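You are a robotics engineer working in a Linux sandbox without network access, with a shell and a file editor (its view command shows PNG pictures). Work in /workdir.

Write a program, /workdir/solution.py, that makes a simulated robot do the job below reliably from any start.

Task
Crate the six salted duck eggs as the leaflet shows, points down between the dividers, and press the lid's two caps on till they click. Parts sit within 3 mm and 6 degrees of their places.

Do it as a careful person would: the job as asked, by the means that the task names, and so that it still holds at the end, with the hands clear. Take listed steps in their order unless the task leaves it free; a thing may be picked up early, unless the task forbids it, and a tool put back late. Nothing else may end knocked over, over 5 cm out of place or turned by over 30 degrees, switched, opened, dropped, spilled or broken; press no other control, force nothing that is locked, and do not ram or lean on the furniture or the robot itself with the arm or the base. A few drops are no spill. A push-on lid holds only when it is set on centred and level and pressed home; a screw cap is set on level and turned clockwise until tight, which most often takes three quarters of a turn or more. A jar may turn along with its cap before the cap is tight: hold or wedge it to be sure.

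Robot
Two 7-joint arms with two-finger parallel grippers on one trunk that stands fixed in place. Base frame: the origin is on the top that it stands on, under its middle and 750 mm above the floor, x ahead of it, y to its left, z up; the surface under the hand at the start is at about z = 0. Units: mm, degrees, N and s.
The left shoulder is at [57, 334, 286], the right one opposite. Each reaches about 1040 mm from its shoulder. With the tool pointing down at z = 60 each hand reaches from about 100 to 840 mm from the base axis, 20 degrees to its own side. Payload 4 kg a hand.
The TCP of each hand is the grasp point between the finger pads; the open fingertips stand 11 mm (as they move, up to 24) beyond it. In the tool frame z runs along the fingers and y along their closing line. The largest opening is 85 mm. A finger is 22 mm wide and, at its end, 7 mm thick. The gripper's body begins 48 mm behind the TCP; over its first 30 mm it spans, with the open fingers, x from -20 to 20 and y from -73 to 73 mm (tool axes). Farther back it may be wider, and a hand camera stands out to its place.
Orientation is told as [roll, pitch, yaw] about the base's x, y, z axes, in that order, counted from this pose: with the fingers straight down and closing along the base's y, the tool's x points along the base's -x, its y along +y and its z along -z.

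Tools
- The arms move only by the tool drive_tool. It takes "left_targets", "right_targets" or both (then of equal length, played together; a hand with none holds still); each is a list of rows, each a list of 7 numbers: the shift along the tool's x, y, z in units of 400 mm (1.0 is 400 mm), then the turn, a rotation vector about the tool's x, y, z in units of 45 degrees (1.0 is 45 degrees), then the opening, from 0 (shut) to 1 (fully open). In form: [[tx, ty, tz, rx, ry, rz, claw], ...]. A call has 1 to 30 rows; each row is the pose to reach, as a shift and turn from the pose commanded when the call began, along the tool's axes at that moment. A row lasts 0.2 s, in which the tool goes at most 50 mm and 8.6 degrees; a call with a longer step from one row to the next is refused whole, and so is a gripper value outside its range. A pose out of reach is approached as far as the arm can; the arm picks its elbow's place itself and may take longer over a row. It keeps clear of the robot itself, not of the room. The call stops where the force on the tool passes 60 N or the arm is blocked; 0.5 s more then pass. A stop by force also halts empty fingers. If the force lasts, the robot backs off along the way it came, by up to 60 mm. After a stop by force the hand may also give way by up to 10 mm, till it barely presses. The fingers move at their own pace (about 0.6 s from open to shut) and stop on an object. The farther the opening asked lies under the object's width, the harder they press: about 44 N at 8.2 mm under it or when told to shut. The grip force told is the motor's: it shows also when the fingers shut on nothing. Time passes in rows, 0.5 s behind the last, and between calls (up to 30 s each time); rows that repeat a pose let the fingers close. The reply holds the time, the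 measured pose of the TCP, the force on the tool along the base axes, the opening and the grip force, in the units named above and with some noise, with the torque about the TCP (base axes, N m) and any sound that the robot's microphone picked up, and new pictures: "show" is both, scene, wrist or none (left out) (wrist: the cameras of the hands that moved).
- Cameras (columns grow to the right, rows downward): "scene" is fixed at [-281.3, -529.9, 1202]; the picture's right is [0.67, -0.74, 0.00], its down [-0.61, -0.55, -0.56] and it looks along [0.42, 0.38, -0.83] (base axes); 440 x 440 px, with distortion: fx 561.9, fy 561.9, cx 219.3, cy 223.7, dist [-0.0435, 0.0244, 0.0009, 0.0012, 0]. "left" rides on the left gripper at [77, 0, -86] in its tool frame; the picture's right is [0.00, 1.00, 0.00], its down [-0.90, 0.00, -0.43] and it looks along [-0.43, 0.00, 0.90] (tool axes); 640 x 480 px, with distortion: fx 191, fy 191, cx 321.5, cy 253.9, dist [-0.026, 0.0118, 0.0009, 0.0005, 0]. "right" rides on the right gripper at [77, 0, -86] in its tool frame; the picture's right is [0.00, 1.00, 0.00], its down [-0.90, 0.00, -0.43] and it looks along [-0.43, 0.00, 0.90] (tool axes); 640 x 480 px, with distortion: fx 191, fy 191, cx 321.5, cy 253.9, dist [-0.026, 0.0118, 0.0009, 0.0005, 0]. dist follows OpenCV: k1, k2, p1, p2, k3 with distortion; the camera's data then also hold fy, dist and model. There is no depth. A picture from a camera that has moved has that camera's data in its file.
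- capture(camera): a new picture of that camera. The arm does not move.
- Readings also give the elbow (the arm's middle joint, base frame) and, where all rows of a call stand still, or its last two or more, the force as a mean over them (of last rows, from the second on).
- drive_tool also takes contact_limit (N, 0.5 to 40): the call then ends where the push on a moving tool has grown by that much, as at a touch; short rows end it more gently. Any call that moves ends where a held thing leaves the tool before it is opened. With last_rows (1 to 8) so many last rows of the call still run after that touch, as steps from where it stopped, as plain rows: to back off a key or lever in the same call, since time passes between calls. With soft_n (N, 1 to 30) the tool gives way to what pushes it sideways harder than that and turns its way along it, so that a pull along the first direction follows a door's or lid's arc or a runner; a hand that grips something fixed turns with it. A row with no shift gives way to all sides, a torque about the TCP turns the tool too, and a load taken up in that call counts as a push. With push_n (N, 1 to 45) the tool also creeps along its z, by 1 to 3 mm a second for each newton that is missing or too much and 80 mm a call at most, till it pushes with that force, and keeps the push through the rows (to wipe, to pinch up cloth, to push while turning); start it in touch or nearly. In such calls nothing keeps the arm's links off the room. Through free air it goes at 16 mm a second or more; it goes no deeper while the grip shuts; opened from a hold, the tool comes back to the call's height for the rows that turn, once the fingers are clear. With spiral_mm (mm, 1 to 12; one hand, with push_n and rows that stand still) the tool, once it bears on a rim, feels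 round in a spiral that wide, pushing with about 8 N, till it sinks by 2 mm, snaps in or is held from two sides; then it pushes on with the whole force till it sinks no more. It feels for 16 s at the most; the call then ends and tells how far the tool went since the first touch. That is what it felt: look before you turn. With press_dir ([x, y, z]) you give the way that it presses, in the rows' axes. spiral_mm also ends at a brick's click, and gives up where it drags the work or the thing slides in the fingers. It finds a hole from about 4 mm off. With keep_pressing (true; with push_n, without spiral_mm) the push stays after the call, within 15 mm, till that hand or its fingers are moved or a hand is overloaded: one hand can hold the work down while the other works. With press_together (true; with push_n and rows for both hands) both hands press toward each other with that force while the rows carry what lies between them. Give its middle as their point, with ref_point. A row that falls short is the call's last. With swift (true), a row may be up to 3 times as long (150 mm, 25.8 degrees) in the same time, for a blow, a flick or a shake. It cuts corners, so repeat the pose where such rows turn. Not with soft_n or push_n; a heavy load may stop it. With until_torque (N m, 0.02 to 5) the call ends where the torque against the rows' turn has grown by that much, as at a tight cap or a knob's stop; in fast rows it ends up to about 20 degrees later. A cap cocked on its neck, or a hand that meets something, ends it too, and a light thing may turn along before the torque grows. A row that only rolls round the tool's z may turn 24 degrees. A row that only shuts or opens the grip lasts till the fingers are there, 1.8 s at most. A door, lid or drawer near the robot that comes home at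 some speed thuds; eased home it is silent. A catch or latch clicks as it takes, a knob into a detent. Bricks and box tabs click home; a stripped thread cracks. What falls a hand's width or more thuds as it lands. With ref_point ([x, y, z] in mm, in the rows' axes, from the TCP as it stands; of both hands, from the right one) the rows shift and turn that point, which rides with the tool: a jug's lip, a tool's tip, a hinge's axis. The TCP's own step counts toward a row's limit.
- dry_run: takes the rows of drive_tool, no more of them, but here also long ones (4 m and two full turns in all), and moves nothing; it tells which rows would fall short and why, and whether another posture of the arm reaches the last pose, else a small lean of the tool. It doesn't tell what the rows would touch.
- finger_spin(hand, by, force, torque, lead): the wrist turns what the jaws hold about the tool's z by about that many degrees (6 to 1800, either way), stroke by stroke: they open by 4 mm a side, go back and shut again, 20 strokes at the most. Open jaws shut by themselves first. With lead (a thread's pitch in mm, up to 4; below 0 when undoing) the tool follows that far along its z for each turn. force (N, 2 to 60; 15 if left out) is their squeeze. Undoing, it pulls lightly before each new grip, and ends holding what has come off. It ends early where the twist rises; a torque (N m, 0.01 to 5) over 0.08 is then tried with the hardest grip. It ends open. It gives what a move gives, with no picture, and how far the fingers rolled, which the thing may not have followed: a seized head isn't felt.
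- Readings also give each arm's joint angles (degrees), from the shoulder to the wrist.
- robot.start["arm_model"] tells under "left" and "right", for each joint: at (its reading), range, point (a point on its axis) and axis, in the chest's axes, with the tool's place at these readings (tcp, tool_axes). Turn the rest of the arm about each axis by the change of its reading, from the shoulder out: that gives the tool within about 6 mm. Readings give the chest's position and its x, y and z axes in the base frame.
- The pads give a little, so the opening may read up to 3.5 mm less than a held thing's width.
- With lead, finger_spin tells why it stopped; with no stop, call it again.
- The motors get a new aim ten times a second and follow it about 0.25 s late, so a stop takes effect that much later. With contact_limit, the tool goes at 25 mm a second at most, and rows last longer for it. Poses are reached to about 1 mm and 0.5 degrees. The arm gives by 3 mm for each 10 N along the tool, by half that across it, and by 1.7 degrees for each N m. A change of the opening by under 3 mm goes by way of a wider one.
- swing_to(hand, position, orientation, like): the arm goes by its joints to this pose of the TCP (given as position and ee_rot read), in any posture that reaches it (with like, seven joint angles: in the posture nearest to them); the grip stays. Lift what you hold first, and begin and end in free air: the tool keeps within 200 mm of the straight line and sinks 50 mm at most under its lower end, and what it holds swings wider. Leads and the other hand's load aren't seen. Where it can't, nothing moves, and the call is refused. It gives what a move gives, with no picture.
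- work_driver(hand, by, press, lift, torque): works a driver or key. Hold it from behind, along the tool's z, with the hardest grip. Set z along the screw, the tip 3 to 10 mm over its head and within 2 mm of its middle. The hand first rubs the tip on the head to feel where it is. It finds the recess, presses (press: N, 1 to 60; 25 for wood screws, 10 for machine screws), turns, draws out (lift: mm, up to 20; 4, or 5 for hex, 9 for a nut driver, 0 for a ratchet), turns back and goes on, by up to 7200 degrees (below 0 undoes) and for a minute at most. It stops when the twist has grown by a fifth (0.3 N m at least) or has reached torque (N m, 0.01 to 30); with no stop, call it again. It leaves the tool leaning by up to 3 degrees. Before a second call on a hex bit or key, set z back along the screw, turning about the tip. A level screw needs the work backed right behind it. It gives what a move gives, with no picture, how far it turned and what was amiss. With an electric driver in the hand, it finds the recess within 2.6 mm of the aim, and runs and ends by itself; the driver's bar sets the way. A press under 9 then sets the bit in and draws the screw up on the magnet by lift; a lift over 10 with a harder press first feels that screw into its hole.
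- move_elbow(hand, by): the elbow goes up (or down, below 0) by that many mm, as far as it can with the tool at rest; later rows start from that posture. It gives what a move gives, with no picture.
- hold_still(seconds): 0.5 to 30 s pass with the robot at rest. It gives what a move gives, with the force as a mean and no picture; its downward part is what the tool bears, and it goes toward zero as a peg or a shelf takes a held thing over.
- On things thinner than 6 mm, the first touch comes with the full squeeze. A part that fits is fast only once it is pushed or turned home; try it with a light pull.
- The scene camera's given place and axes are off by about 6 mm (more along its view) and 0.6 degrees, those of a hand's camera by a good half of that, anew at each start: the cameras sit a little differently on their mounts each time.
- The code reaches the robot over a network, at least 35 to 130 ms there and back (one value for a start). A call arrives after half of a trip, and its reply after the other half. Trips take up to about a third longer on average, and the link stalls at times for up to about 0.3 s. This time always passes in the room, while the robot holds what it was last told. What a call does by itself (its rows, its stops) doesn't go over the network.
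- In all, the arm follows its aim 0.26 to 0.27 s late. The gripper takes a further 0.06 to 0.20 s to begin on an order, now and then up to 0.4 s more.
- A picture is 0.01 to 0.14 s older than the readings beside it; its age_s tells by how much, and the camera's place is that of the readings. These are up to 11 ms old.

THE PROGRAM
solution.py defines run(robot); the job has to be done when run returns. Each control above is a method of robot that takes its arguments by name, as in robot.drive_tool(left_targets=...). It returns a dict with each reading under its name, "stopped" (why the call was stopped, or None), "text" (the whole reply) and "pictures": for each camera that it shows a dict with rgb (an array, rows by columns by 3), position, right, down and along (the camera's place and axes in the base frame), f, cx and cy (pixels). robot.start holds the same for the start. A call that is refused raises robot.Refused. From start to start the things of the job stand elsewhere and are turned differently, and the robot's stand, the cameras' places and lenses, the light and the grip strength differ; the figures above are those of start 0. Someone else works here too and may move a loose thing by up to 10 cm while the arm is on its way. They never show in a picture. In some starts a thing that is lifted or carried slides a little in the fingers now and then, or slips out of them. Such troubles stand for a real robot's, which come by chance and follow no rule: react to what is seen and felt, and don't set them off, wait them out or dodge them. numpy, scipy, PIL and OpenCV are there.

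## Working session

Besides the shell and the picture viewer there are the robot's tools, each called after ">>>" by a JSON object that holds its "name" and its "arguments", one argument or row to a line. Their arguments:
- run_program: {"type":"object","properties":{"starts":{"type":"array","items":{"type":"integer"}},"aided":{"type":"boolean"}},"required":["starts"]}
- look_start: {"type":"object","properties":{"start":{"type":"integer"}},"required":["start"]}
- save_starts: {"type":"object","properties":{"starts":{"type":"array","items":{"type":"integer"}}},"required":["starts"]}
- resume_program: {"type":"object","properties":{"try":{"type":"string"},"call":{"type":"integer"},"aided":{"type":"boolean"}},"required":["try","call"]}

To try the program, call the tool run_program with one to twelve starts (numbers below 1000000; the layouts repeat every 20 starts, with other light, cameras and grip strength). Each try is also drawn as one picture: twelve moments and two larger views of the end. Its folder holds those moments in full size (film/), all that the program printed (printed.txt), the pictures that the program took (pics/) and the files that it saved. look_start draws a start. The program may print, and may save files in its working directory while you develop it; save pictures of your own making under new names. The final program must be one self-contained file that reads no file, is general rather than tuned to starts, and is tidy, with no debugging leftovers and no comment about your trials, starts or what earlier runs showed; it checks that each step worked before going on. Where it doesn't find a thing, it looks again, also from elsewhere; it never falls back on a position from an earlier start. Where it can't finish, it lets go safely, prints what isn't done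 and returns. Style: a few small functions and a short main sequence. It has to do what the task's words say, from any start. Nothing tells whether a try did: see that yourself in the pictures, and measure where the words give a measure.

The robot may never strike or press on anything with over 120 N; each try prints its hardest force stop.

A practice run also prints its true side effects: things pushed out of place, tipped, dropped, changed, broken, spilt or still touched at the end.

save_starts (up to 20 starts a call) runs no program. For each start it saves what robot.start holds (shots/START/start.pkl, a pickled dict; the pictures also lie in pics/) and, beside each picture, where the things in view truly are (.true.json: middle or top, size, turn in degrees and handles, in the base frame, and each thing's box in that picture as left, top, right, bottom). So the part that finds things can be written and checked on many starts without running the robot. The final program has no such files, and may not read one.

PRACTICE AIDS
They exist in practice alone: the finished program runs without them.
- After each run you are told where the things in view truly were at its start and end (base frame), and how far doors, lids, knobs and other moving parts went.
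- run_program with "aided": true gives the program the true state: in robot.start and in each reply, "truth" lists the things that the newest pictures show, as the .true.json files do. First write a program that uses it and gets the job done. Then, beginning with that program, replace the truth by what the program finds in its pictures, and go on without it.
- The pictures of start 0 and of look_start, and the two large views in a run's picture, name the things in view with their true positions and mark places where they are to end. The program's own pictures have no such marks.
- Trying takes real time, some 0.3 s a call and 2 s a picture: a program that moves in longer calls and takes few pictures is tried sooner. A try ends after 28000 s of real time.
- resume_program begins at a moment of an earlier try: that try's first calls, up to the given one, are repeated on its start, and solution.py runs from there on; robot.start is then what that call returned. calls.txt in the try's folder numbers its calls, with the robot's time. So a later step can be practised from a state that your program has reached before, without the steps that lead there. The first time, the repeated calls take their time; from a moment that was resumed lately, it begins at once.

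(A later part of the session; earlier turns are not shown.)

View /tmp/pv.png

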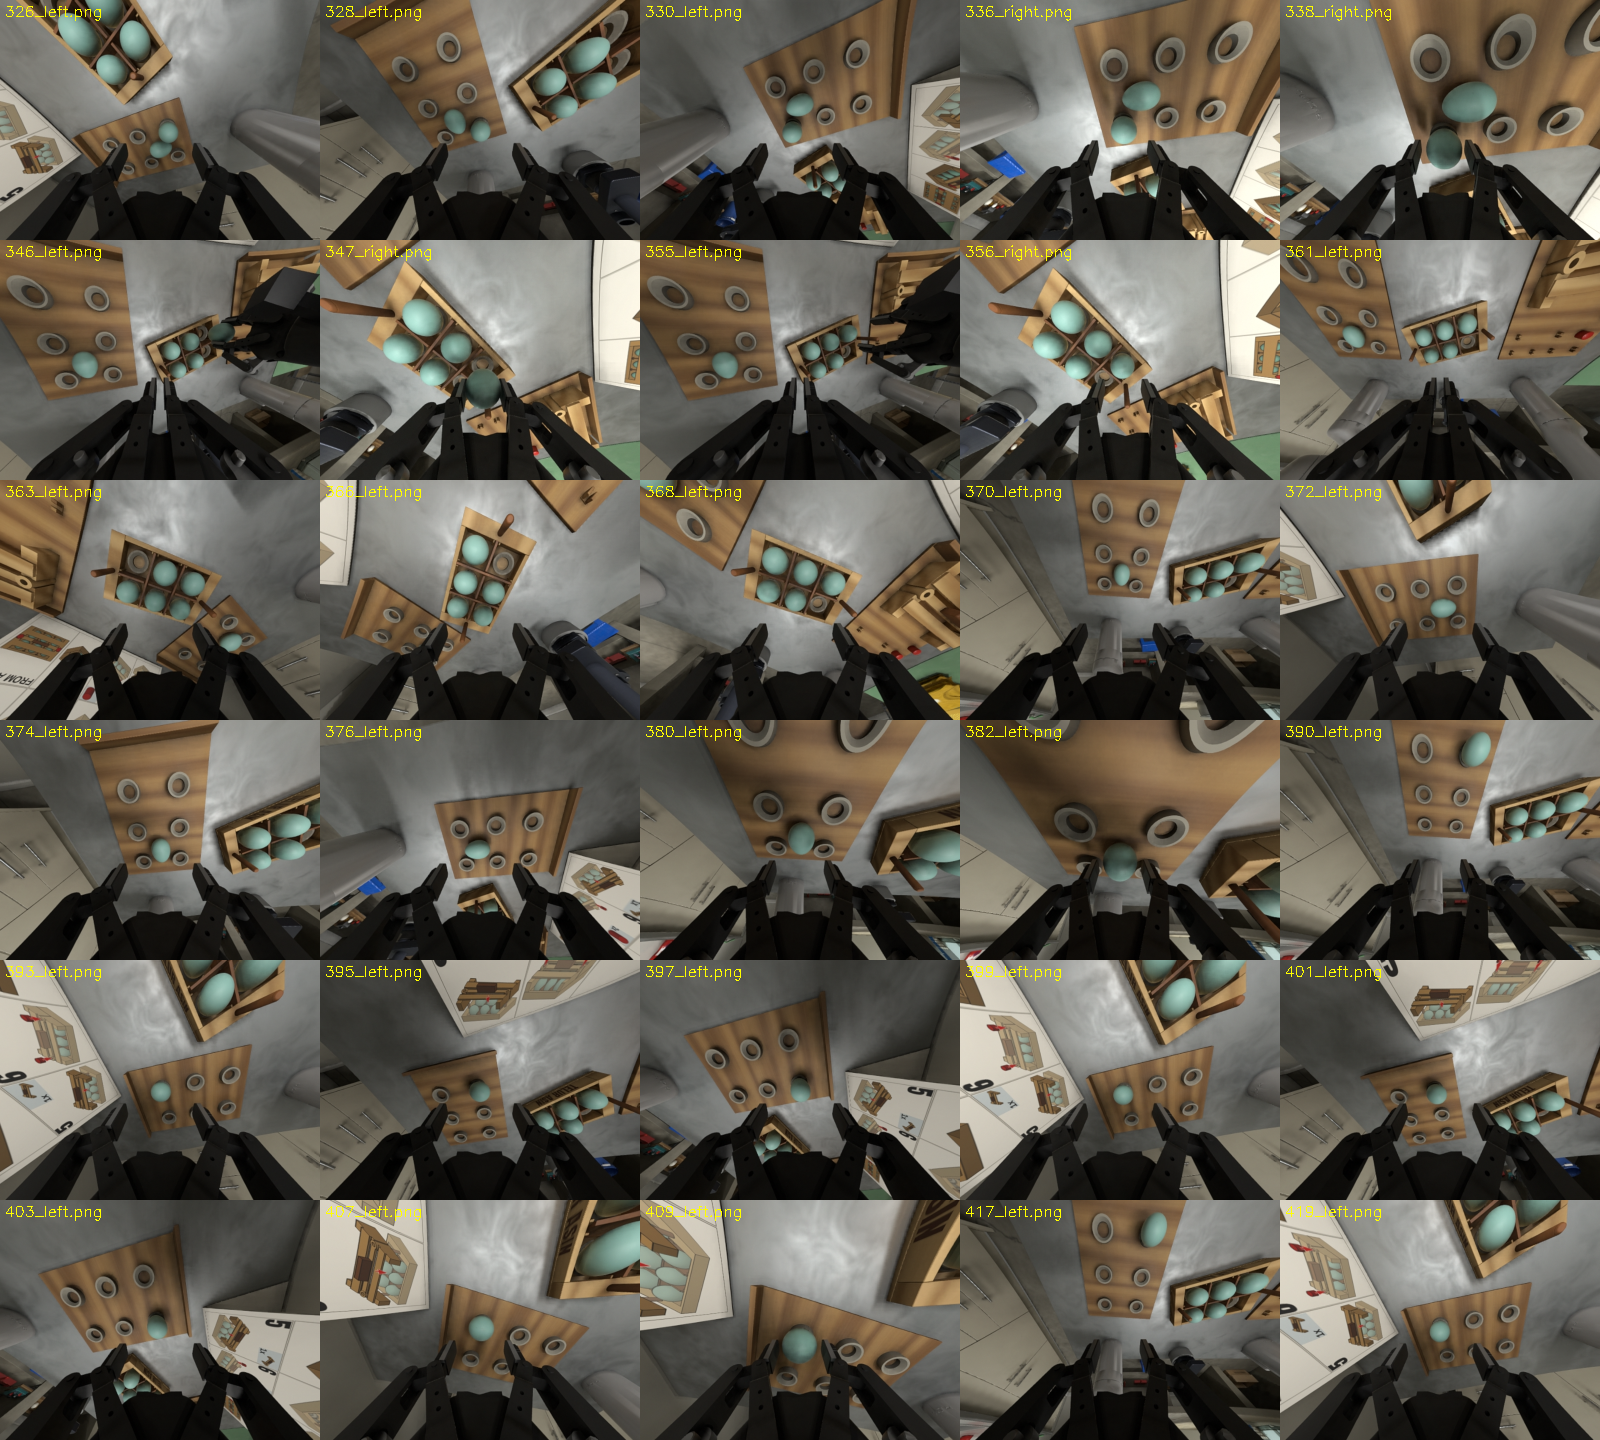

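>>> {"name": "run_program", "arguments": {
  "starts": [5224,5225,5226,5227,5228,5229,5230,5231,5232,5233,5234,5235]
}}

```text
start 5224: the program ran to its end; ended at 647 s after 379 calls; force stops 0; side effects: none; picture: runs/046_start5224/film.png
truly, at the start (base frame, mm): egg crate middle [330.0, 1.0, 51.0], turned -100.0 degrees; salted duck egg middle [261.0, 359.0, 40.0], turned -93.0 degrees; salted duck egg middle [256.0, 260.0, 40.0], turned -93.0 degrees; salted duck egg middle [346.0, 355.0, 40.0], turned -93.0 degrees; salted duck egg middle [341.0, 255.0, 40.0], turned -93.0 degrees; salted duck egg middle [431.0, 350.0, 40.0], turned -93.0 degrees; salted duck egg middle [426.0, 251.0, 40.0], turned -93.0 degrees; long divider middle [281.0, -265.0, 29.0], turned -96.0 degrees; short divider middle [229.0, -233.0, 29.0], turned -6.0 degrees; short divider middle [214.0, -365.0, 29.0], turned -6.0 degrees; slatted lid middle [421.0, -321.0, 43.0], turned -96.0 degrees; post cap middle [262.0, -389.0, 18.0], turned -96.0 degrees; post cap middle [304.0, -419.0, 18.0], turned -96.0 degrees; crate parts board middle [351.0, -313.0, 15.0], turned -96.0 degrees; egg crate leaflet middle [646.0, 9.0, 133.0], turned -90.0 degrees; egg board middle [359.0, 304.0, 15.0], turned -93.0 degrees
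truly, at the end (base frame, mm): egg crate middle [326.0, 1.0, 51.0], turned -100.0 degrees; salted duck egg middle [346.0, -61.0, 44.0], turned -121.0 degrees; salted duck egg middle [355.0, -4.0, 43.0], turned -40.0 degrees; salted duck egg middle [287.0, -51.0, 44.0], turned -147.0 degrees; salted duck egg middle [365.0, 53.0, 43.0], turned -129.0 degrees; salted duck egg middle [297.0, 6.0, 43.0], turned -73.0 degrees; salted duck egg middle [307.0, 63.0, 43.0], turned -40.0 degrees; short divider middle [321.0, -27.0, 30.0], turned 80.0 degrees; short divider middle [331.0, 29.0, 30.0], turned -100.0 degrees; slatted lid middle [327.0, 1.0, 76.0], turned -100.0 degrees; post cap middle [343.0, 97.0, 98.0], turned -166.0 degrees; post cap middle [309.0, -96.0, 98.0], turned -151.0 degrees; crate parts board middle [351.0, -313.0, 15.0], turned -96.0 degrees; egg board middle [360.0, 305.0, 15.0], turned -93.0 degrees; egg crate leaflet middle [646.0, 9.0, 133.0], turned -90.0 degrees
The crate is packed and both caps have clicked.

start 5225: the program ran to its end; ended at 666 s after 379 calls; force stops 0; side effects: none; picture: runs/046_start5225/film.png
truly, at the start (base frame, mm): egg crate middle [291.0, 125.0, 51.0], turned -73.0 degrees; salted duck egg middle [230.0, 465.0, 40.0], turned -90.0 degrees; salted duck egg middle [230.0, 365.0, 40.0], turned -90.0 degrees; salted duck egg middle [315.0, 465.0, 40.0], turned -90.0 degrees; salted duck egg middle [315.0, 365.0, 40.0], turned -90.0 degrees; salted duck egg middle [400.0, 465.0, 40.0], turned -90.0 degrees; salted duck egg middle [400.0, 365.0, 40.0], turned -90.0 degrees; long divider middle [243.0, -123.0, 29.0], turned -89.0 degrees; short divider middle [188.0, -98.0,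 29.0], turned 1.0 degrees; short divider middle [190.0, -230.0, 29.0], turned 1.0 degrees; slatted lid middle [389.0, -160.0, 43.0], turned -89.0 degrees; post cap middle [240.0, -248.0, 18.0], turned -89.0 degrees; post cap middle [299.0, -278.0, 18.0], turned -156.0 degrees; crate parts board middle [319.0, -162.0, 15.0], turned -89.0 degrees; egg crate leaflet middle [596.0, 159.0, 133.0], turned -90.0 degrees; egg board middle [330.0, 415.0, 15.0], turned -90.0 degrees
truly, at the end (base frame, mm): egg crate middle [291.0, 123.0, 51.0], turned -72.0 degrees; salted duck egg middle [281.0, 58.0, 44.0], turned 57.0 degrees; salted duck egg middle [337.0, 76.0, 44.0], turned -87.0 degrees; salted duck egg middle [263.0, 114.0, 44.0], turned 124.0 degrees; salted duck egg middle [319.0, 132.0, 43.0], turned 107.0 degrees; salted duck egg middle [245.0, 169.0, 43.0], turned -42.0 degrees; salted duck egg middle [301.0, 187.0, 44.0], turned -117.0 degrees; long divider middle [291.0, 123.0, 30.0], turned -72.0 degrees; short divider middle [300.0, 95.0, 30.0], turned 108.0 degrees; short divider middle [283.0, 151.0, 30.0], turned 108.0 degrees; slatted lid middle [291.0, 123.0, 76.0], turned -72.0 degrees; post cap middle [261.0, 216.0, 98.0], turned -161.0 degrees; post cap middle [321.0, 29.0, 98.0], turned 117.0 degrees; egg board middle [330.0, 417.0, 15.0], turned -90.0 degrees; crate parts board middle [319.0, -162.0, 15.0], turned -89.0 degrees; egg crate leaflet middle [596.0, 159.0, 133.0], turned -90.0 degrees
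The crate is packed and both caps have clicked.

start 5226: the program ran to its end; ended at 1241 s after 645 calls; force stops 0; side effects: none; picture: runs/046_start5226/film.png
truly, at the start (base frame, mm): egg crate middle [294.0, 33.0, 51.0], turned -98.0 degrees; salted duck egg middle [220.0, 358.0, 40.0], turned -92.0 degrees; salted duck egg middle [216.0, 258.0, 40.0], turned -92.0 degrees; salted duck egg middle [305.0, 355.0, 40.0], turned -92.0 degrees; salted duck egg middle [301.0, 255.0, 40.0], turned -92.0 degrees; salted duck egg middle [389.0, 352.0, 40.0], turned -92.0 degrees; salted duck egg middle [386.0, 252.0, 40.0], turned -92.0 degrees; long divider middle [221.0, -272.0, 29.0], turned -87.0 degrees; short divider middle [165.0, -249.0, 29.0], turned 3.0 degrees; short divider middle [171.0, -381.0, 29.0], turned 3.0 degrees; slatted lid middle [368.0, -305.0, 43.0], turned -87.0 degrees; post cap middle [222.0, -397.0, 18.0], turned -87.0 degrees; post cap middle [268.0, -420.0, 18.0], turned -87.0 degrees; egg crate leaflet middle [596.0, 9.0, 133.0], turned -90.0 degrees; egg board middle [318.0, 304.0, 15.0], turned -92.0 degrees; crate parts board middle [298.0, -308.0, 15.0], turned -87.0 degrees
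truly, at the end (base frame, mm): egg crate middle [293.0, 35.0, 51.0], turned -98.0 degrees; salted duck egg middle [220.0, 358.0, 40.0], turned -92.0 degrees; salted duck egg middle [216.0, 258.0, 40.0], turned -92.0 degrees; salted duck egg middle [305.0, 355.0, 40.0], turned -92.0 degrees; salted duck egg middle [301.0, 255.0, 40.0], turned -92.0 degrees; salted duck egg middle [389.0, 352.0, 40.0], turned -92.0 degrees; salted duck egg middle [386.0, 252.0, 40.0], turned -92.0 degrees; long divider middle [293.0, 34.0, 30.0], turned -98.0 degrees; short divider middle [204.0, -212.0, 18.0], turned 2.0 degrees; short divider middle [297.0, 63.0, 30.0], turned -98.0 degrees; slatted lid middle [371.0, -306.0, 43.0], turned -88.0 degrees; post cap middle [225.0, -397.0, 18.0], turned -88.0 degrees; post cap middle [271.0, -421.0, 18.0], turned -88.0 degrees; egg board middle [318.0, 304.0, 15.0], turned -92.0 degrees; crate parts board middle [301.0, -309.0, 15.0], turned -88.0 degrees; egg crate leaflet middle [596.0, 9.0, 133.0], turned -90.0 degrees
Trying again: the right hand was stopped on its way
Trying again: no short divider is to be seen
Trying again: no short divider is to be seen
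Trying again: no short divider is to be seen
Trying again: no short divider is to be seen
Trying again: no short divider is to be seen
Trying again: no short divider is to be seen
Trying again: no short divider is to be seen
Trying again: no short divider is to be seen
Trying again: no short divider is to be seen
Trying again: no short divider is to be seen
Trying again: no short divider is to be seen
Stopped: no short divider is to be seen. Not done: short divider, egg, egg, egg, egg, egg, egg, lid, cap, cap

start 5227: the program ran to its end; ended at 1250 s after 669 calls; force stops 0; side effects: none; picture: runs/046_start5227/film.png
truly, at the start (base frame, mm): egg crate middle [291.0, 10.0, 51.0], turned -73.0 degrees; salted duck egg middle [268.0, 314.0, 40.0], turned -87.0 degrees; salted duck egg middle [272.0, 214.0, 40.0], turned -87.0 degrees; salted duck egg middle [353.0, 317.0, 40.0], turned -87.0 degrees; salted duck egg middle [357.0, 217.0, 40.0], turned -87.0 degrees; salted duck egg middle [438.0, 321.0, 40.0], turned -87.0 degrees; salted duck egg middle [442.0, 221.0, 40.0], turned -87.0 degrees; long divider middle [305.0, -255.0, 29.0], turned -90.0 degrees; short divider middle [250.0, -229.0, 29.0], turned 0.0 degrees; short divider middle [250.0, -361.0, 29.0], turned 0.0 degrees; slatted lid middle [450.0, -295.0, 43.0], turned -90.0 degrees; post cap middle [300.0, -380.0, 18.0], turned -90.0 degrees; post cap middle [345.0, -405.0, 18.0], turned -90.0 degrees; crate parts board middle [380.0, -295.0, 15.0], turned -90.0 degrees; egg crate leaflet middle [650.0, 22.0, 133.0], turned -90.0 degrees; egg board middle [370.0, 268.0, 15.0], turned -88.0 degrees
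truly, at the end (base frame, mm): egg crate middle [291.0, 8.0, 51.0], turned -73.0 degrees; salted duck egg middle [268.0, 314.0, 40.0], turned -87.0 degrees; salted duck egg middle [272.0, 214.0, 40.0], turned -87.0 degrees; salted duck egg middle [353.0, 317.0, 40.0], turned -87.0 degrees; salted duck egg middle [357.0, 217.0, 40.0], turned -87.0 degrees; salted duck egg middle [438.0, 321.0, 40.0], turned -87.0 degrees; salted duck egg middle [442.0, 221.0, 40.0], turned -87.0 degrees; long divider middle [291.0, 9.0, 30.0], turned 107.0 degrees; short divider middle [283.0, 36.0, 30.0], turned 107.0 degrees; short divider middle [272.0, -342.0, 17.0], turned 180.0 degrees; slatted lid middle [451.0, -295.0, 43.0], turned -90.0 degrees; post cap middle [301.0, -380.0, 18.0], turned -90.0 degrees; post cap middle [346.0, -405.0, 18.0], turned -90.0 degrees; crate parts board middle [381.0, -295.0, 15.0], turned -90.0 degrees; egg board middle [370.0, 268.0, 15.0], turned -88.0 degrees; egg crate leaflet middle [650.0, 22.0, 133.0], turned -90.0 degrees
Trying again: the left hand was stopped on its way
Trying again: no short divider is to be seen
Trying again: no short divider is to be seen
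Trying again: no short divider is to be seen
Trying again: no short divider is to be seen
Trying again: no short divider is to be seen
Trying again: no short divider is to be seen
Trying again: no short divider is to be seen
Trying again: no short divider is to be seen
Trying again: no short divider is to be seen
Trying again: no short divider is to be seen
Trying again: no short divider is to be seen
Stopped: no short divider is to be seen. Not done: short divider, egg, egg, egg, egg, egg, egg, lid, cap, cap

start 5228: the program ran to its end; ended at 679 s after 395 calls; force stops 0; side effects: none; picture: runs/046_start5228/film.png
truly, at the start (base frame, mm): egg crate middle [340.0, 22.0, 51.0], turned -76.0 degrees; salted duck egg middle [272.0, 335.0, 40.0], turned -93.0 degrees; salted duck egg middle [268.0, 235.0, 40.0], turned -93.0 degrees; salted duck egg middle [357.0, 331.0, 40.0], turned -93.0 degrees; salted duck egg middle [352.0, 231.0, 40.0], turned -93.0 degrees; salted duck egg middle [442.0, 327.0, 40.0], turned -93.0 degrees; salted duck egg middle [437.0, 227.0, 40.0], turned -93.0 degrees; long divider middle [274.0, -244.0, 29.0], turned -95.0 degrees; short divider middle [222.0, -213.0, 29.0], turned -5.0 degrees; short divider middle [210.0, -345.0, 29.0], turned -5.0 degrees; slatted lid middle [415.0, -296.0, 43.0], turned -95.0 degrees; post cap middle [259.0, -368.0, 18.0], turned -95.0 degrees; post cap middle [300.0, -415.0, 18.0], turned 17.0 degrees; egg board middle [370.0, 280.0, 15.0], turned -93.0 degrees; egg crate leaflet middle [637.0, 13.0, 133.0], turned -90.0 degrees; crate parts board middle [346.0, -290.0, 15.0], turned -95.0 degrees
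truly, at the end (base frame, mm): egg crate middle [336.0, 23.0, 51.0], turned -75.0 degrees; salted duck egg middle [380.0, -26.0, 43.0], turned -105.0 degrees; salted duck egg middle [322.0, -41.0, 43.0], turned 164.0 degrees; salted duck egg middle [365.0, 30.0, 44.0], turned -110.0 degrees; salted duck egg middle [308.0, 15.0, 44.0], turned 170.0 degrees; salted duck egg middle [350.0, 86.0, 44.0], turned -122.0 degrees; salted duck egg middle [293.0, 71.0, 43.0], turned 164.0 degrees; long divider middle [337.0, 23.0, 30.0], turned -75.0 degrees; short divider middle [344.0, -6.0, 30.0], turned 105.0 degrees; short divider middle [329.0, 50.0, 30.0], turned -75.0 degrees; slatted lid middle [337.0, 22.0, 76.0], turned -75.0 degrees; post cap middle [311.0, 117.0, 98.0], turned -158.0 degrees; post cap middle [361.0, -72.0, 98.0], turned -149.0 degrees; crate parts board middle [345.0, -290.0, 15.0], turned -95.0 degrees; egg board middle [370.0, 280.0, 15.0], turned -93.0 degrees; egg crate leaflet middle [637.0, 13.0, 133.0], turned -90.0 degrees
The crate is packed and both caps have clicked.

start 5229: the program ran to its end; ended at 680 s after 370 calls; force stops 0; side effects: none; picture: runs/046_start5229/film.png
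truly, at the start (base frame, mm): egg crate middle [281.0, -11.0, 51.0], turned -67.0 degrees; salted duck egg middle [267.0, 359.0, 40.0], turned -90.0 degrees; salted duck egg middle [266.0, 259.0, 40.0], turned -90.0 degrees; salted duck egg middle [352.0, 359.0, 40.0], turned -90.0 degrees; salted duck egg middle [351.0, 259.0, 40.0], turned -90.0 degrees; salted duck egg middle [437.0, 358.0, 40.0], turned -90.0 degrees; salted duck egg middle [436.0, 258.0, 40.0], turned -90.0 degrees; long divider middle [277.0, -262.0, 29.0], turned -91.0 degrees; short divider middle [223.0, -235.0, 29.0], turned -1.0 degrees; short divider middle [220.0, -366.0, 29.0], turned -1.0 degrees; slatted lid middle [421.0, -305.0, 43.0], turned -91.0 degrees; post cap middle [269.0, -387.0, 18.0], turned -91.0 degrees; post cap middle [308.0, -427.0, 18.0], turned -88.0 degrees; crate parts board middle [351.0, -303.0, 15.0], turned -91.0 degrees; egg crate leaflet middle [633.0, 31.0, 133.0], turned -89.0 degrees; egg board middle [367.0, 309.0, 15.0], turned -90.0 degrees
truly, at the end (base frame, mm): egg crate middle [280.0, -10.0, 51.0], turned -67.0 degrees; salted duck egg middle [330.0, -52.0, 44.0], turned -82.0 degrees; salted duck egg middle [276.0, -75.0, 43.0], turned 172.0 degrees; salted duck egg middle [307.0, 1.0, 44.0], turned -117.0 degrees; salted duck egg middle [253.0, -21.0, 43.0], turned 173.0 degrees; salted duck egg middle [285.0, 55.0, 44.0], turned -115.0 degrees; salted duck egg middle [230.0, 32.0, 43.0], turned 173.0 degrees; long divider middle [280.0, -10.0, 30.0], turned -67.0 degrees; short divider middle [291.0, -37.0, 30.0], turned 113.0 degrees; short divider middle [269.0, 17.0, 30.0], turned -67.0 degrees; slatted lid middle [281.0, -10.0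, 76.0], turned -67.0 degrees; post cap middle [242.0, 80.0, 98.0], turned -128.0 degrees; post cap middle [319.0, -100.0, 98.0], turned 85.0 degrees; crate parts board middle [353.0, -304.0, 15.0], turned -91.0 degrees; egg board middle [367.0, 312.0, 15.0], turned -90.0 degrees
The crate is packed and both caps have clicked.

start 5230: the program ran to its end; ended at 905 s after 496 calls; force stops 0; side effects: none; picture: runs/046_start5230/film.png
truly, at the start (base frame, mm): egg crate middle [269.0, 26.0, 51.0], turned 9.0 degrees; salted duck egg middle [225.0, 358.0, 40.0], turned -92.0 degrees; salted duck egg middle [221.0, 258.0, 40.0], turned -92.0 degrees; salted duck egg middle [310.0, 355.0, 40.0], turned -92.0 degrees; salted duck egg middle [306.0, 255.0, 40.0], turned -92.0 degrees; salted duck egg middle [395.0, 352.0, 40.0], turned -92.0 degrees; salted duck egg middle [391.0, 252.0, 40.0], turned -92.0 degrees; long divider middle [230.0, -265.0, 29.0], turned -98.0 degrees; short divider middle [178.0, -232.0, 29.0], turned -8.0 degrees; short divider middle [161.0, -362.0, 29.0], turned -8.0 degrees; slatted lid middle [368.0, -324.0, 43.0], turned -98.0 degrees; post cap middle [208.0, -388.0, 18.0], turned -98.0 degrees; post cap middle [249.0, -419.0, 18.0], turned -98.0 degrees; egg crate leaflet middle [596.0, 3.0, 133.0], turned -91.0 degrees; egg board middle [323.0, 304.0, 15.0], turned -92.0 degrees; crate parts board middle [299.0, -314.0, 15.0], turned -98.0 degrees
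truly, at the end (base frame, mm): egg crate middle [269.0, 26.0, 51.0], turned 9.0 degrees; salted duck egg middle [330.0, 6.0, 44.0], turned -17.0 degrees; salted duck egg middle [273.0, -3.0, 44.0], turned -118.0 degrees; salted duck egg middle [216.0, -12.0, 44.0], turned -6.0 degrees; salted duck egg middle [322.0, 64.0, 43.0], turned 130.0 degrees; salted duck egg middle [265.0, 55.0, 44.0], turned -133.0 degrees; salted duck egg middle [207.0, 46.0, 44.0], turned -154.0 degrees; long divider middle [269.0, 26.0, 30.0], turned 9.0 degrees; short divider middle [241.0, 22.0, 30.0], turned -171.0 degrees; short divider middle [297.0, 30.0, 30.0], turned 9.0 degrees; slatted lid middle [269.0, 27.0, 76.0], turned -171.0 degrees; post cap middle [366.0, 41.0, 98.0], turned -149.0 degrees; post cap middle [172.0, 11.0, 98.0], turned -134.0 degrees; egg board middle [322.0, 302.0, 15.0], turned -92.0 degrees; crate parts board middle [299.0, -314.0, 15.0], turned -98.0 degrees; egg crate leaflet middle [596.0, 3.0, 133.0], turned -91.0 degrees
Trying again: the egg is not in the fingers
The crate is packed and both caps have clicked.

start 5231: the program ran to its end; ended at 668 s after 376 calls; force stops 0; side effects: none; picture: runs/046_start5231/film.png
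truly, at the start (base frame, mm): egg crate middle [236.0, 51.0, 51.0], turned -90.0 degrees; salted duck egg middle [220.0, 378.0, 40.0], turned -88.0 degrees; salted duck egg middle [223.0, 278.0, 40.0], turned -88.0 degrees; salted duck egg middle [305.0, 381.0, 40.0], turned -88.0 degrees; salted duck egg middle [308.0, 281.0, 40.0], turned -88.0 degrees; salted duck egg middle [389.0, 384.0, 40.0], turned -88.0 degrees; salted duck egg middle [393.0, 284.0, 40.0], turned -88.0 degrees; long divider middle [239.0, -196.0, 29.0], turned -88.0 degrees; short divider middle [183.0, -172.0, 29.0], turned 2.0 degrees; short divider middle [188.0, -304.0, 29.0], turned 2.0 degrees; slatted lid middle [386.0, -230.0, 43.0], turned -88.0 degrees; post cap middle [239.0, -321.0, 18.0], turned -88.0 degrees; post cap middle [293.0, -315.0, 18.0], turned 129.0 degrees; egg board middle [321.0, 332.0, 15.0], turned -88.0 degrees; crate parts board middle [316.0, -233.0, 15.0], turned -88.0 degrees; egg crate leaflet middle [598.0, 71.0, 133.0], turned -90.0 degrees
truly, at the end (base frame, mm): egg crate middle [236.0, 52.0, 51.0], turned -90.0 degrees; salted duck egg middle [266.0, -6.0, 44.0], turned -99.0 degrees; salted duck egg middle [207.0, -7.0, 43.0], turned -29.0 degrees; salted duck egg middle [265.0, 52.0, 44.0], turned -11.0 degrees; salted duck egg middle [207.0, 52.0, 43.0], turned -90.0 degrees; salted duck egg middle [265.0, 110.0, 43.0], turned -150.0 degrees; salted duck egg middle [206.0, 109.0, 43.0], turned 151.0 degrees; long divider middle [236.0, 52.0, 30.0], turned -90.0 degrees; short divider middle [236.0, 80.0, 30.0], turned 90.0 degrees; short divider middle [236.0, 23.0, 30.0], turned -89.0 degrees; slatted lid middle [237.0, 52.0, 76.0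], turned -89.0 degrees; post cap middle [235.0, 150.0, 98.0], turned -57.0 degrees; post cap middle [237.0, -46.0, 98.0], turned 54.0 degrees; egg board middle [322.0, 332.0, 15.0], turned -88.0 degrees; crate parts board middle [315.0, -233.0, 15.0], turned -88.0 degrees; egg crate leaflet middle [598.0, 71.0, 133.0], turned -90.0 degrees
The crate is packed and both caps have clicked.

start 5232: the program ran to its end; ended at 677 s after 398 calls; force stops 0; side effects: none; picture: runs/046_start5232/film.png
truly, at the start (base frame, mm): egg crate middle [273.0, -49.0, 51.0], turned 21.0 degrees; salted duck egg middle [276.0, 271.0, 40.0], turned -89.0 degrees; salted duck egg middle [278.0, 171.0, 40.0], turned -89.0 degrees; salted duck egg middle [361.0, 273.0, 40.0], turned -89.0 degrees; salted duck egg middle [363.0, 173.0, 40.0], turned -89.0 degrees; salted duck egg middle [446.0, 274.0, 40.0], turned -89.0 degrees; salted duck egg middle [448.0, 174.0, 40.0], turned -89.0 degrees; long divider middle [298.0, -321.0, 29.0], turned -90.0 degrees; short divider middle [243.0, -295.0, 29.0], turned 0.0 degrees; short divider middle [243.0, -427.0, 29.0], turned 0.0 degrees; slatted lid middle [443.0, -361.0, 43.0], turned -90.0 degrees; post cap middle [293.0, -446.0, 18.0], turned -90.0 degrees; post cap middle [338.0, -471.0, 18.0], turned -90.0 degrees; egg crate leaflet middle [646.0, -41.0, 133.0], turned -90.0 degrees; folded yellow t-shirt middle [242.0, -780.0, 31.0], turned -89.0 degrees; folded yellow t-shirt middle [245.0, -776.0, 10.0], turned -91.0 degrees
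truly, at the end (base frame, mm): egg crate middle [271.0, -51.0, 51.0], turned 21.0 degrees; salted duck egg middle [336.0, -58.0, 43.0], turned -97.0 degrees; salted duck egg middle [282.0, -78.0, 44.0], turned -174.0 degrees; salted duck egg middle [227.0, -99.0, 43.0], turned -99.0 degrees; salted duck egg middle [315.0, -2.0, 44.0], turned -80.0 degrees; salted duck egg middle [261.0, -24.0, 44.0], turned -108.0 degrees; salted duck egg middle [206.0, -44.0, 43.0], turned 170.0 degrees; long divider middle [271.0, -50.0, 30.0], turned 21.0 degrees; short divider middle [298.0, -41.0, 30.0], turned 21.0 degrees; short divider middle [244.0, -61.0, 30.0], turned 21.0 degrees; slatted lid middle [271.0, -51.0, 76.0], turned 21.0 degrees; post cap middle [363.0, -16.0, 98.0], turned -144.0 degrees; post cap middle [179.0, -85.0, 98.0], turned 6.0 degrees; crate parts board middle [372.0, -361.0, 15.0], turned -90.0 degrees; egg board middle [377.0, 225.0, 15.0], turned -89.0 degrees; egg crate leaflet middle [646.0, -41.0, 133.0], turned -90.0 degrees
The crate is packed and both caps have clicked.

start 5233: the program ran to its end; ended at 707 s after 402 calls; force stops 0; side effects: none; picture: runs/046_start5233/film.png
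truly, at the start (base frame, mm): egg crate middle [270.0, 79.0, 51.0], turned -84.0 degrees; salted duck egg middle [213.0, 390.0, 40.0], turned -85.0 degrees; salted duck egg middle [221.0, 291.0, 40.0], turned -85.0 degrees; salted duck egg middle [298.0, 397.0, 40.0], turned -85.0 degrees; salted duck egg middle [306.0, 297.0, 40.0], turned -85.0 degrees; salted duck egg middle [383.0, 404.0, 40.0], turned -85.0 degrees; salted duck egg middle [390.0, 304.0, 40.0], turned -85.0 degrees; long divider middle [227.0, -221.0, 29.0], turned -88.0 degrees; short divider middle [171.0, -198.0, 29.0], turned 2.0 degrees; short divider middle [176.0, -329.0, 29.0], turned 2.0 degrees; slatted lid middle [374.0, -256.0, 43.0], turned -88.0 degrees; post cap middle [208.0, -353.0, 18.0], turned 60.0 degrees; post cap middle [273.0, -370.0, 18.0], turned -88.0 degrees; egg crate leaflet middle [596.0, 59.0, 133.0], turned -90.0 degrees; egg board middle [317.0, 348.0, 15.0], turned -86.0 degrees; crate parts board middle [304.0, -259.0, 15.0], turned -88.0 degrees
truly, at the end (base frame, mm): egg crate middle [271.0, 77.0, 51.0], turned -84.0 degrees; salted duck egg middle [307.0, 23.0, 44.0], turned -91.0 degrees; salted duck egg middle [248.0, 17.0, 44.0], turned 30.0 degrees; salted duck egg middle [300.0, 80.0, 44.0], turned 89.0 degrees; salted duck egg middle [242.0, 75.0, 43.0], turned -81.0 degrees; salted duck egg middle [294.0, 138.0, 43.0], turned -144.0 degrees; salted duck egg middle [235.0, 131.0, 44.0], turned 149.0 degrees; short divider middle [274.0, 48.0, 30.0], turned 96.0 degrees; short divider middle [268.0, 106.0, 30.0], turned -84.0 degrees; slatted lid middle [271.0, 77.0, 76.0], turned -84.0 degrees; post cap middle [260.0, 175.0, 98.0], turned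 -8.0 degrees; post cap middle [281.0, -20.0, 98.0], turned -156.0 degrees; crate parts board middle [304.0, -259.0, 15.0], turned -88.0 degrees; egg board middle [317.0, 349.0, 15.0], turned -86.0 degrees; folded yellow t-shirt middle [192.0, -680.0, 31.0], turned -89.0 degrees; folded yellow t-shirt middle [195.0, -676.0, 10.0], turned -91.0 degrees
The crate is packed and both caps have clicked.

start 5234: the program ran to its end; ended at 722 s after 395 calls; force stops 0; side effects: none; picture: runs/046_start5234/film.png
truly, at the start (base frame, mm): egg crate middle [261.0, -53.0, 51.0], turned -112.0 degrees; salted duck egg middle [225.0, 300.0, 40.0], turned -92.0 degrees; salted duck egg middle [221.0, 200.0, 40.0], turned -92.0 degrees; salted duck egg middle [310.0, 297.0, 40.0], turned -92.0 degrees; salted duck egg middle [306.0, 197.0, 40.0], turned -92.0 degrees; salted duck egg middle [395.0, 294.0, 40.0], turned -92.0 degrees; salted duck egg middle [391.0, 194.0, 40.0], turned -92.0 degrees; long divider middle [250.0, -320.0, 29.0], turned -92.0 degrees; short divider middle [195.0, -292.0, 29.0], turned -2.0 degrees; short divider middle [192.0, -424.0, 29.0], turned -2.0 degrees; slatted lid middle [393.0, -364.0, 43.0], turned -92.0 degrees; post cap middle [241.0, -444.0, 18.0], turned -92.0 degrees; post cap middle [299.0, -475.0, 18.0], turned -93.0 degrees; egg crate leaflet middle [596.0, -41.0, 133.0], turned -90.0 degrees; crate parts board middle [324.0, -362.0, 15.0], turned -92.0 degrees; egg board middle [323.0, 246.0, 15.0], turned -92.0 degrees
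truly, at the end (base frame, mm): egg crate middle [260.0, -52.0, 51.0], turned -113.0 degrees; salted duck egg middle [265.0, -117.0, 44.0], turned -96.0 degrees; salted duck egg middle [287.0, -63.0, 43.0], turned -54.0 degrees; salted duck egg middle [210.0, -94.0, 43.0], turned -21.0 degrees; salted duck egg middle [310.0, -10.0, 44.0], turned -134.0 degrees; salted duck egg middle [233.0, -40.0, 43.0], turned -79.0 degrees; salted duck egg middle [255.0, 12.0, 43.0], turned -56.0 degrees; long divider middle [260.0, -52.0, 30.0], turned -113.0 degrees; short divider middle [271.0, -26.0, 30.0], turned -113.0 degrees; short divider middle [250.0, -79.0, 30.0], turned -113.0 degrees; slatted lid middle [260.0, -52.0, 76.0], turned 67.0 degrees; post cap middle [298.0, 38.0, 98.0], turned 124.0 degrees; post cap middle [222.0, -143.0, 98.0], turned -11.0 degrees; crate parts board middle [324.0, -362.0, 15.0], turned -92.0 degrees; egg board middle [323.0, 247.0, 15.0], turned -92.0 degrees; egg crate leaflet middle [596.0, -41.0, 133.0], turned -90.0 degrees
The crate is packed and both caps have clicked.

start 5235: the program ran to its end; ended at 696 s after 384 calls; force stops 0; side effects: none; picture: runs/046_start5235/film.png
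truly, at the start (base frame, mm): egg crate middle [297.0, 50.0, 51.0], turned -116.0 degrees; salted duck egg middle [274.0, 401.0, 40.0], turned -93.0 degrees; salted duck egg middle [269.0, 301.0, 40.0], turned -93.0 degrees; salted duck egg middle [359.0, 397.0, 40.0], turned -93.0 degrees; salted duck egg middle [354.0, 297.0, 40.0], turned -93.0 degrees; salted duck egg middle [444.0, 393.0, 40.0], turned -93.0 degrees; salted duck egg middle [439.0, 293.0, 40.0], turned -93.0 degrees; long divider middle [273.0, -219.0, 29.0], turned -85.0 degrees; short divider middle [216.0, -198.0, 29.0], turned 5.0 degrees; short divider middle [226.0, -329.0, 29.0], turned 5.0 degrees; slatted lid middle [420.0, -248.0, 43.0], turned -85.0 degrees; post cap middle [278.0, -344.0, 18.0], turned -85.0 degrees; post cap middle [324.0, -366.0, 18.0], turned -85.0 degrees; crate parts board middle [351.0, -253.0, 15.0], turned -85.0 degrees; egg crate leaflet middle [647.0, 91.0, 133.0], turned -91.0 degrees; egg board middle [372.0, 347.0, 15.0], turned -93.0 degrees
truly, at the end (base frame, mm): egg crate middle [200.0, 61.0, 51.0], turned -97.0 degrees; salted duck egg middle [164.0, 7.0, 44.0], turned 64.0 degrees; salted duck egg middle [223.0, 0.0, 43.0], turned -128.0 degrees; salted duck egg middle [171.0, 64.0, 43.0], turned 112.0 degrees; salted duck egg middle [229.0, 57.0, 44.0], turned -147.0 degrees; salted duck egg middle [178.0, 122.0, 44.0], turned -56.0 degrees; salted duck egg middle [236.0, 115.0, 44.0], turned -147.0 degrees; short divider middle [197.0, 32.0, 30.0], turned 83.0 degrees; short divider middle [204.0, 89.0, 30.0], turned -97.0 degrees; slatted lid middle [200.0, 61.0, 76.0], turned -97.0 degrees; post cap middle [212.0, 158.0, 98.0], turned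 -137.0 degrees; post cap middle [189.0, -36.0, 98.0], turned -123.0 degrees; crate parts board middle [350.0, -253.0, 15.0], turned -85.0 degrees; egg board middle [372.0, 349.0, 15.0], turned -92.0 degrees; folded yellow t-shirt middle [242.0, -680.0, 31.0], turned -89.0 degrees; folded yellow t-shirt middle [245.0, -676.0, 10.0], turned -91.0 degrees
The crate is packed and both caps have clicked.
```

```bash
cd /workdir && for s in 5226 5227; do awk '$1>=78 && $1<=108{printf "%s:%s:%s ", $1,$2,substr($4,1,1)}' runs/046_start$s/calls.txt; echo;  ls runs/046_start$s/pics | grep png | sed -n 20,42p | tr '\n' ' '; echo; done; python3 - <<'E'
import cv2,glob,numpy as np
ims=[]
for s in (5226,5227):
    fs=sorted(glob.glob(f'/workdir/runs/046_start{s}/pics/*.png'))
    for f in fs[25:33]:
        im=cv2.resize(cv2.imread(f),(480,360)); cv2.putText(im,f'{s} '+f.split('/')[-1],(4,16),0,0.5,(0,255,255),1); ims.append(im)
cv2.imwrite('/tmp/pv.png',np.vstack([np.hstack(ims[i:i+4]) for i in range(0,len(ims),4)]))
E
cat dev/x_div.py; ls runs | grep ^044
```

```text
78:181.3:d 79:181.5:c 80:183.0:d 81:184.7:d 82:185.9:d 83:193.7:d 84:197.4:d 85:199.1:d 86:200.3:d 87:200.5:c 88:200.6:c 89:201.9:d 90:206.5:d 91:207.4:d 92:210.0:d 93:211.0:d 94:212.9:d 95:213.8:d 96:213.9:c 97:214.1:c 98:216.2:d 99:220.6:d 100:220.7:c 101:223.0:d 102:225.0:d 103:225.4:c 104:229.2:d 105:231.4:s 106:231.6:c 107:235.5:d 108:235.6:c 
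072_right.png 074_right.png 078_right.png 080_right.png 088_right.png 091_right.png 093_right.png 095_right.png 099_right.png 101_right.png 111_left.png 112_right.png 121_left.png 122_right.png 125_right.png 129_right.png 132_right.png 135_right.png 137_right.png 139_right.png 141_right.png 144_right.png 146_right.png 
78:191.5:d 79:191.6:c 80:193.0:d 81:194.7:d 82:199.1:d 83:202.7:d 84:206.8:d 85:207.9:d 86:208.0:c 87:208.1:c 88:209.4:d 89:213.9:d 90:214.7:d 91:216.8:d 92:217.8:d 93:218.8:d 94:219.8:d 95:219.9:c 96:220.0:c 97:223.3:d 98:226.1:s 99:229.7:d 100:232.0:s 101:233.6:d 102:233.7:c 103:236.0:d 104:236.1:c 105:239.5:d 106:239.6:c 107:242.7:d 108:242.8:c 
073_left.png 076_left.png 085_right.png 088_right.png 090_right.png 092_right.png 099_left.png 101_left.png 109_left.png 110_right.png 119_left.png 120_right.png 127_right.png 129_right.png 132_right.png 134_right.png 136_right.png 138_right.png 141_right.png 143_right.png 147_right.png 149_right.png 151_right.png 

# deliberate slips: the first carry of these steps
RNG = np.random.default_rng(); MODE = RNG.random() < 0.5
SLIPS = [0] * 4
_travel = Hand.travel
_pick = Packer.pick
ARM = []
def pick(self, kind, part, grip):
    _pick(self, kind, part, grip)
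    if len(self.packed) in SLIPS and kind in STEPS: SLIPS.remove(len(self.packed)); ARM.append((self.worker, kind))
Packer.pick = pick
def travel(hand, *a):
    if not (ARM and ARM[0][0] is hand): return _travel(hand, *a)
    kind = ARM.pop()[1]; robot = hand.robot; rng = np.random.default_rng()
    class R:
        def drive_tool(s, **kw):
            rows = kw[hand.name + "_targets"]; k = min(len(rows), int(rng.integers(3, 8) if kind is EGG else rng.integers(4, 15))); rows = [list(r) for r in (rows + rows[-1:] * 3)[:k + 3]]
            for r in rows[k:]: r[6] = (kind.width + 12) / 85
            hand.read(robot.drive_tool(**{hand.name + "_targets": rows})); hand.robot = robot; hand.aim = hand.frame; hand.opening = kind.width + 12
            raise Trouble("%s dropped at row %d" % (kind.name, k))
    hand.robot = R(); _travel(hand, *a)
Hand.travel = travel
_pf = Packer.pick_fallen
def pick_fallen(self, kind, f):
    t = min(SPY[0].truth, key=lambda t: norm(f[:3, 3] - t["centre"]) + 999 * (not t["name"].endswith(kind.name)))
    s = "PRINT pf %s %s t%.0f/%d e%.0f" % (kind.name, f[:3, 3].astype(int), tilt(f), t["tilt"], norm(f[:3, 3] - t["centre"]))
    try: _pf(self, kind, f); log(s, "ok>%.0f" % tilt(self.worker.source))
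    except Trouble as t: log(s, str(t)[4:30]); raise
Packer.pick_fallen = pick_fallen

def run(robot):
    p = Packer(robot)
    for hand in p.hands: p.persist(hand.get_ready)
    for hand in p.hands: p.persist(p.calibrate, hand)
    for kind in (LONG, SHORT, SHORT):
        try:
            p.astray.clear(); p.pick(kind, *p.choose(kind)); p.hover(kind)
        except Trouble as t: log("PRINT", t)
        vantage = pose(300, -290, 230, pitch=-12, yaw=180)
        p.left.make_way(vantage); p.right.station(vantage); p.right.look()
    vantage = pose(370, -10, 230, yaw=180); p.right.station(vantage); p.right.look()
    for t in [t for t in SPY[0].truth if "divider" in t["name"]]:
        log("ROUND", t["name"], t["centre"]); log("PRINT", t["name"][:5], t["centre"], t["tilt"], "in crate", carry(inv(p.crate), t["centre"])[:2].round())
        with suppress(Trouble): (p.left if t["centre"][1] > 0 else p.right).look_round(pose(*t["centre"]), -25)
044_start101
044_start102
044_start104
044_start109
044_start110
044_start113
```

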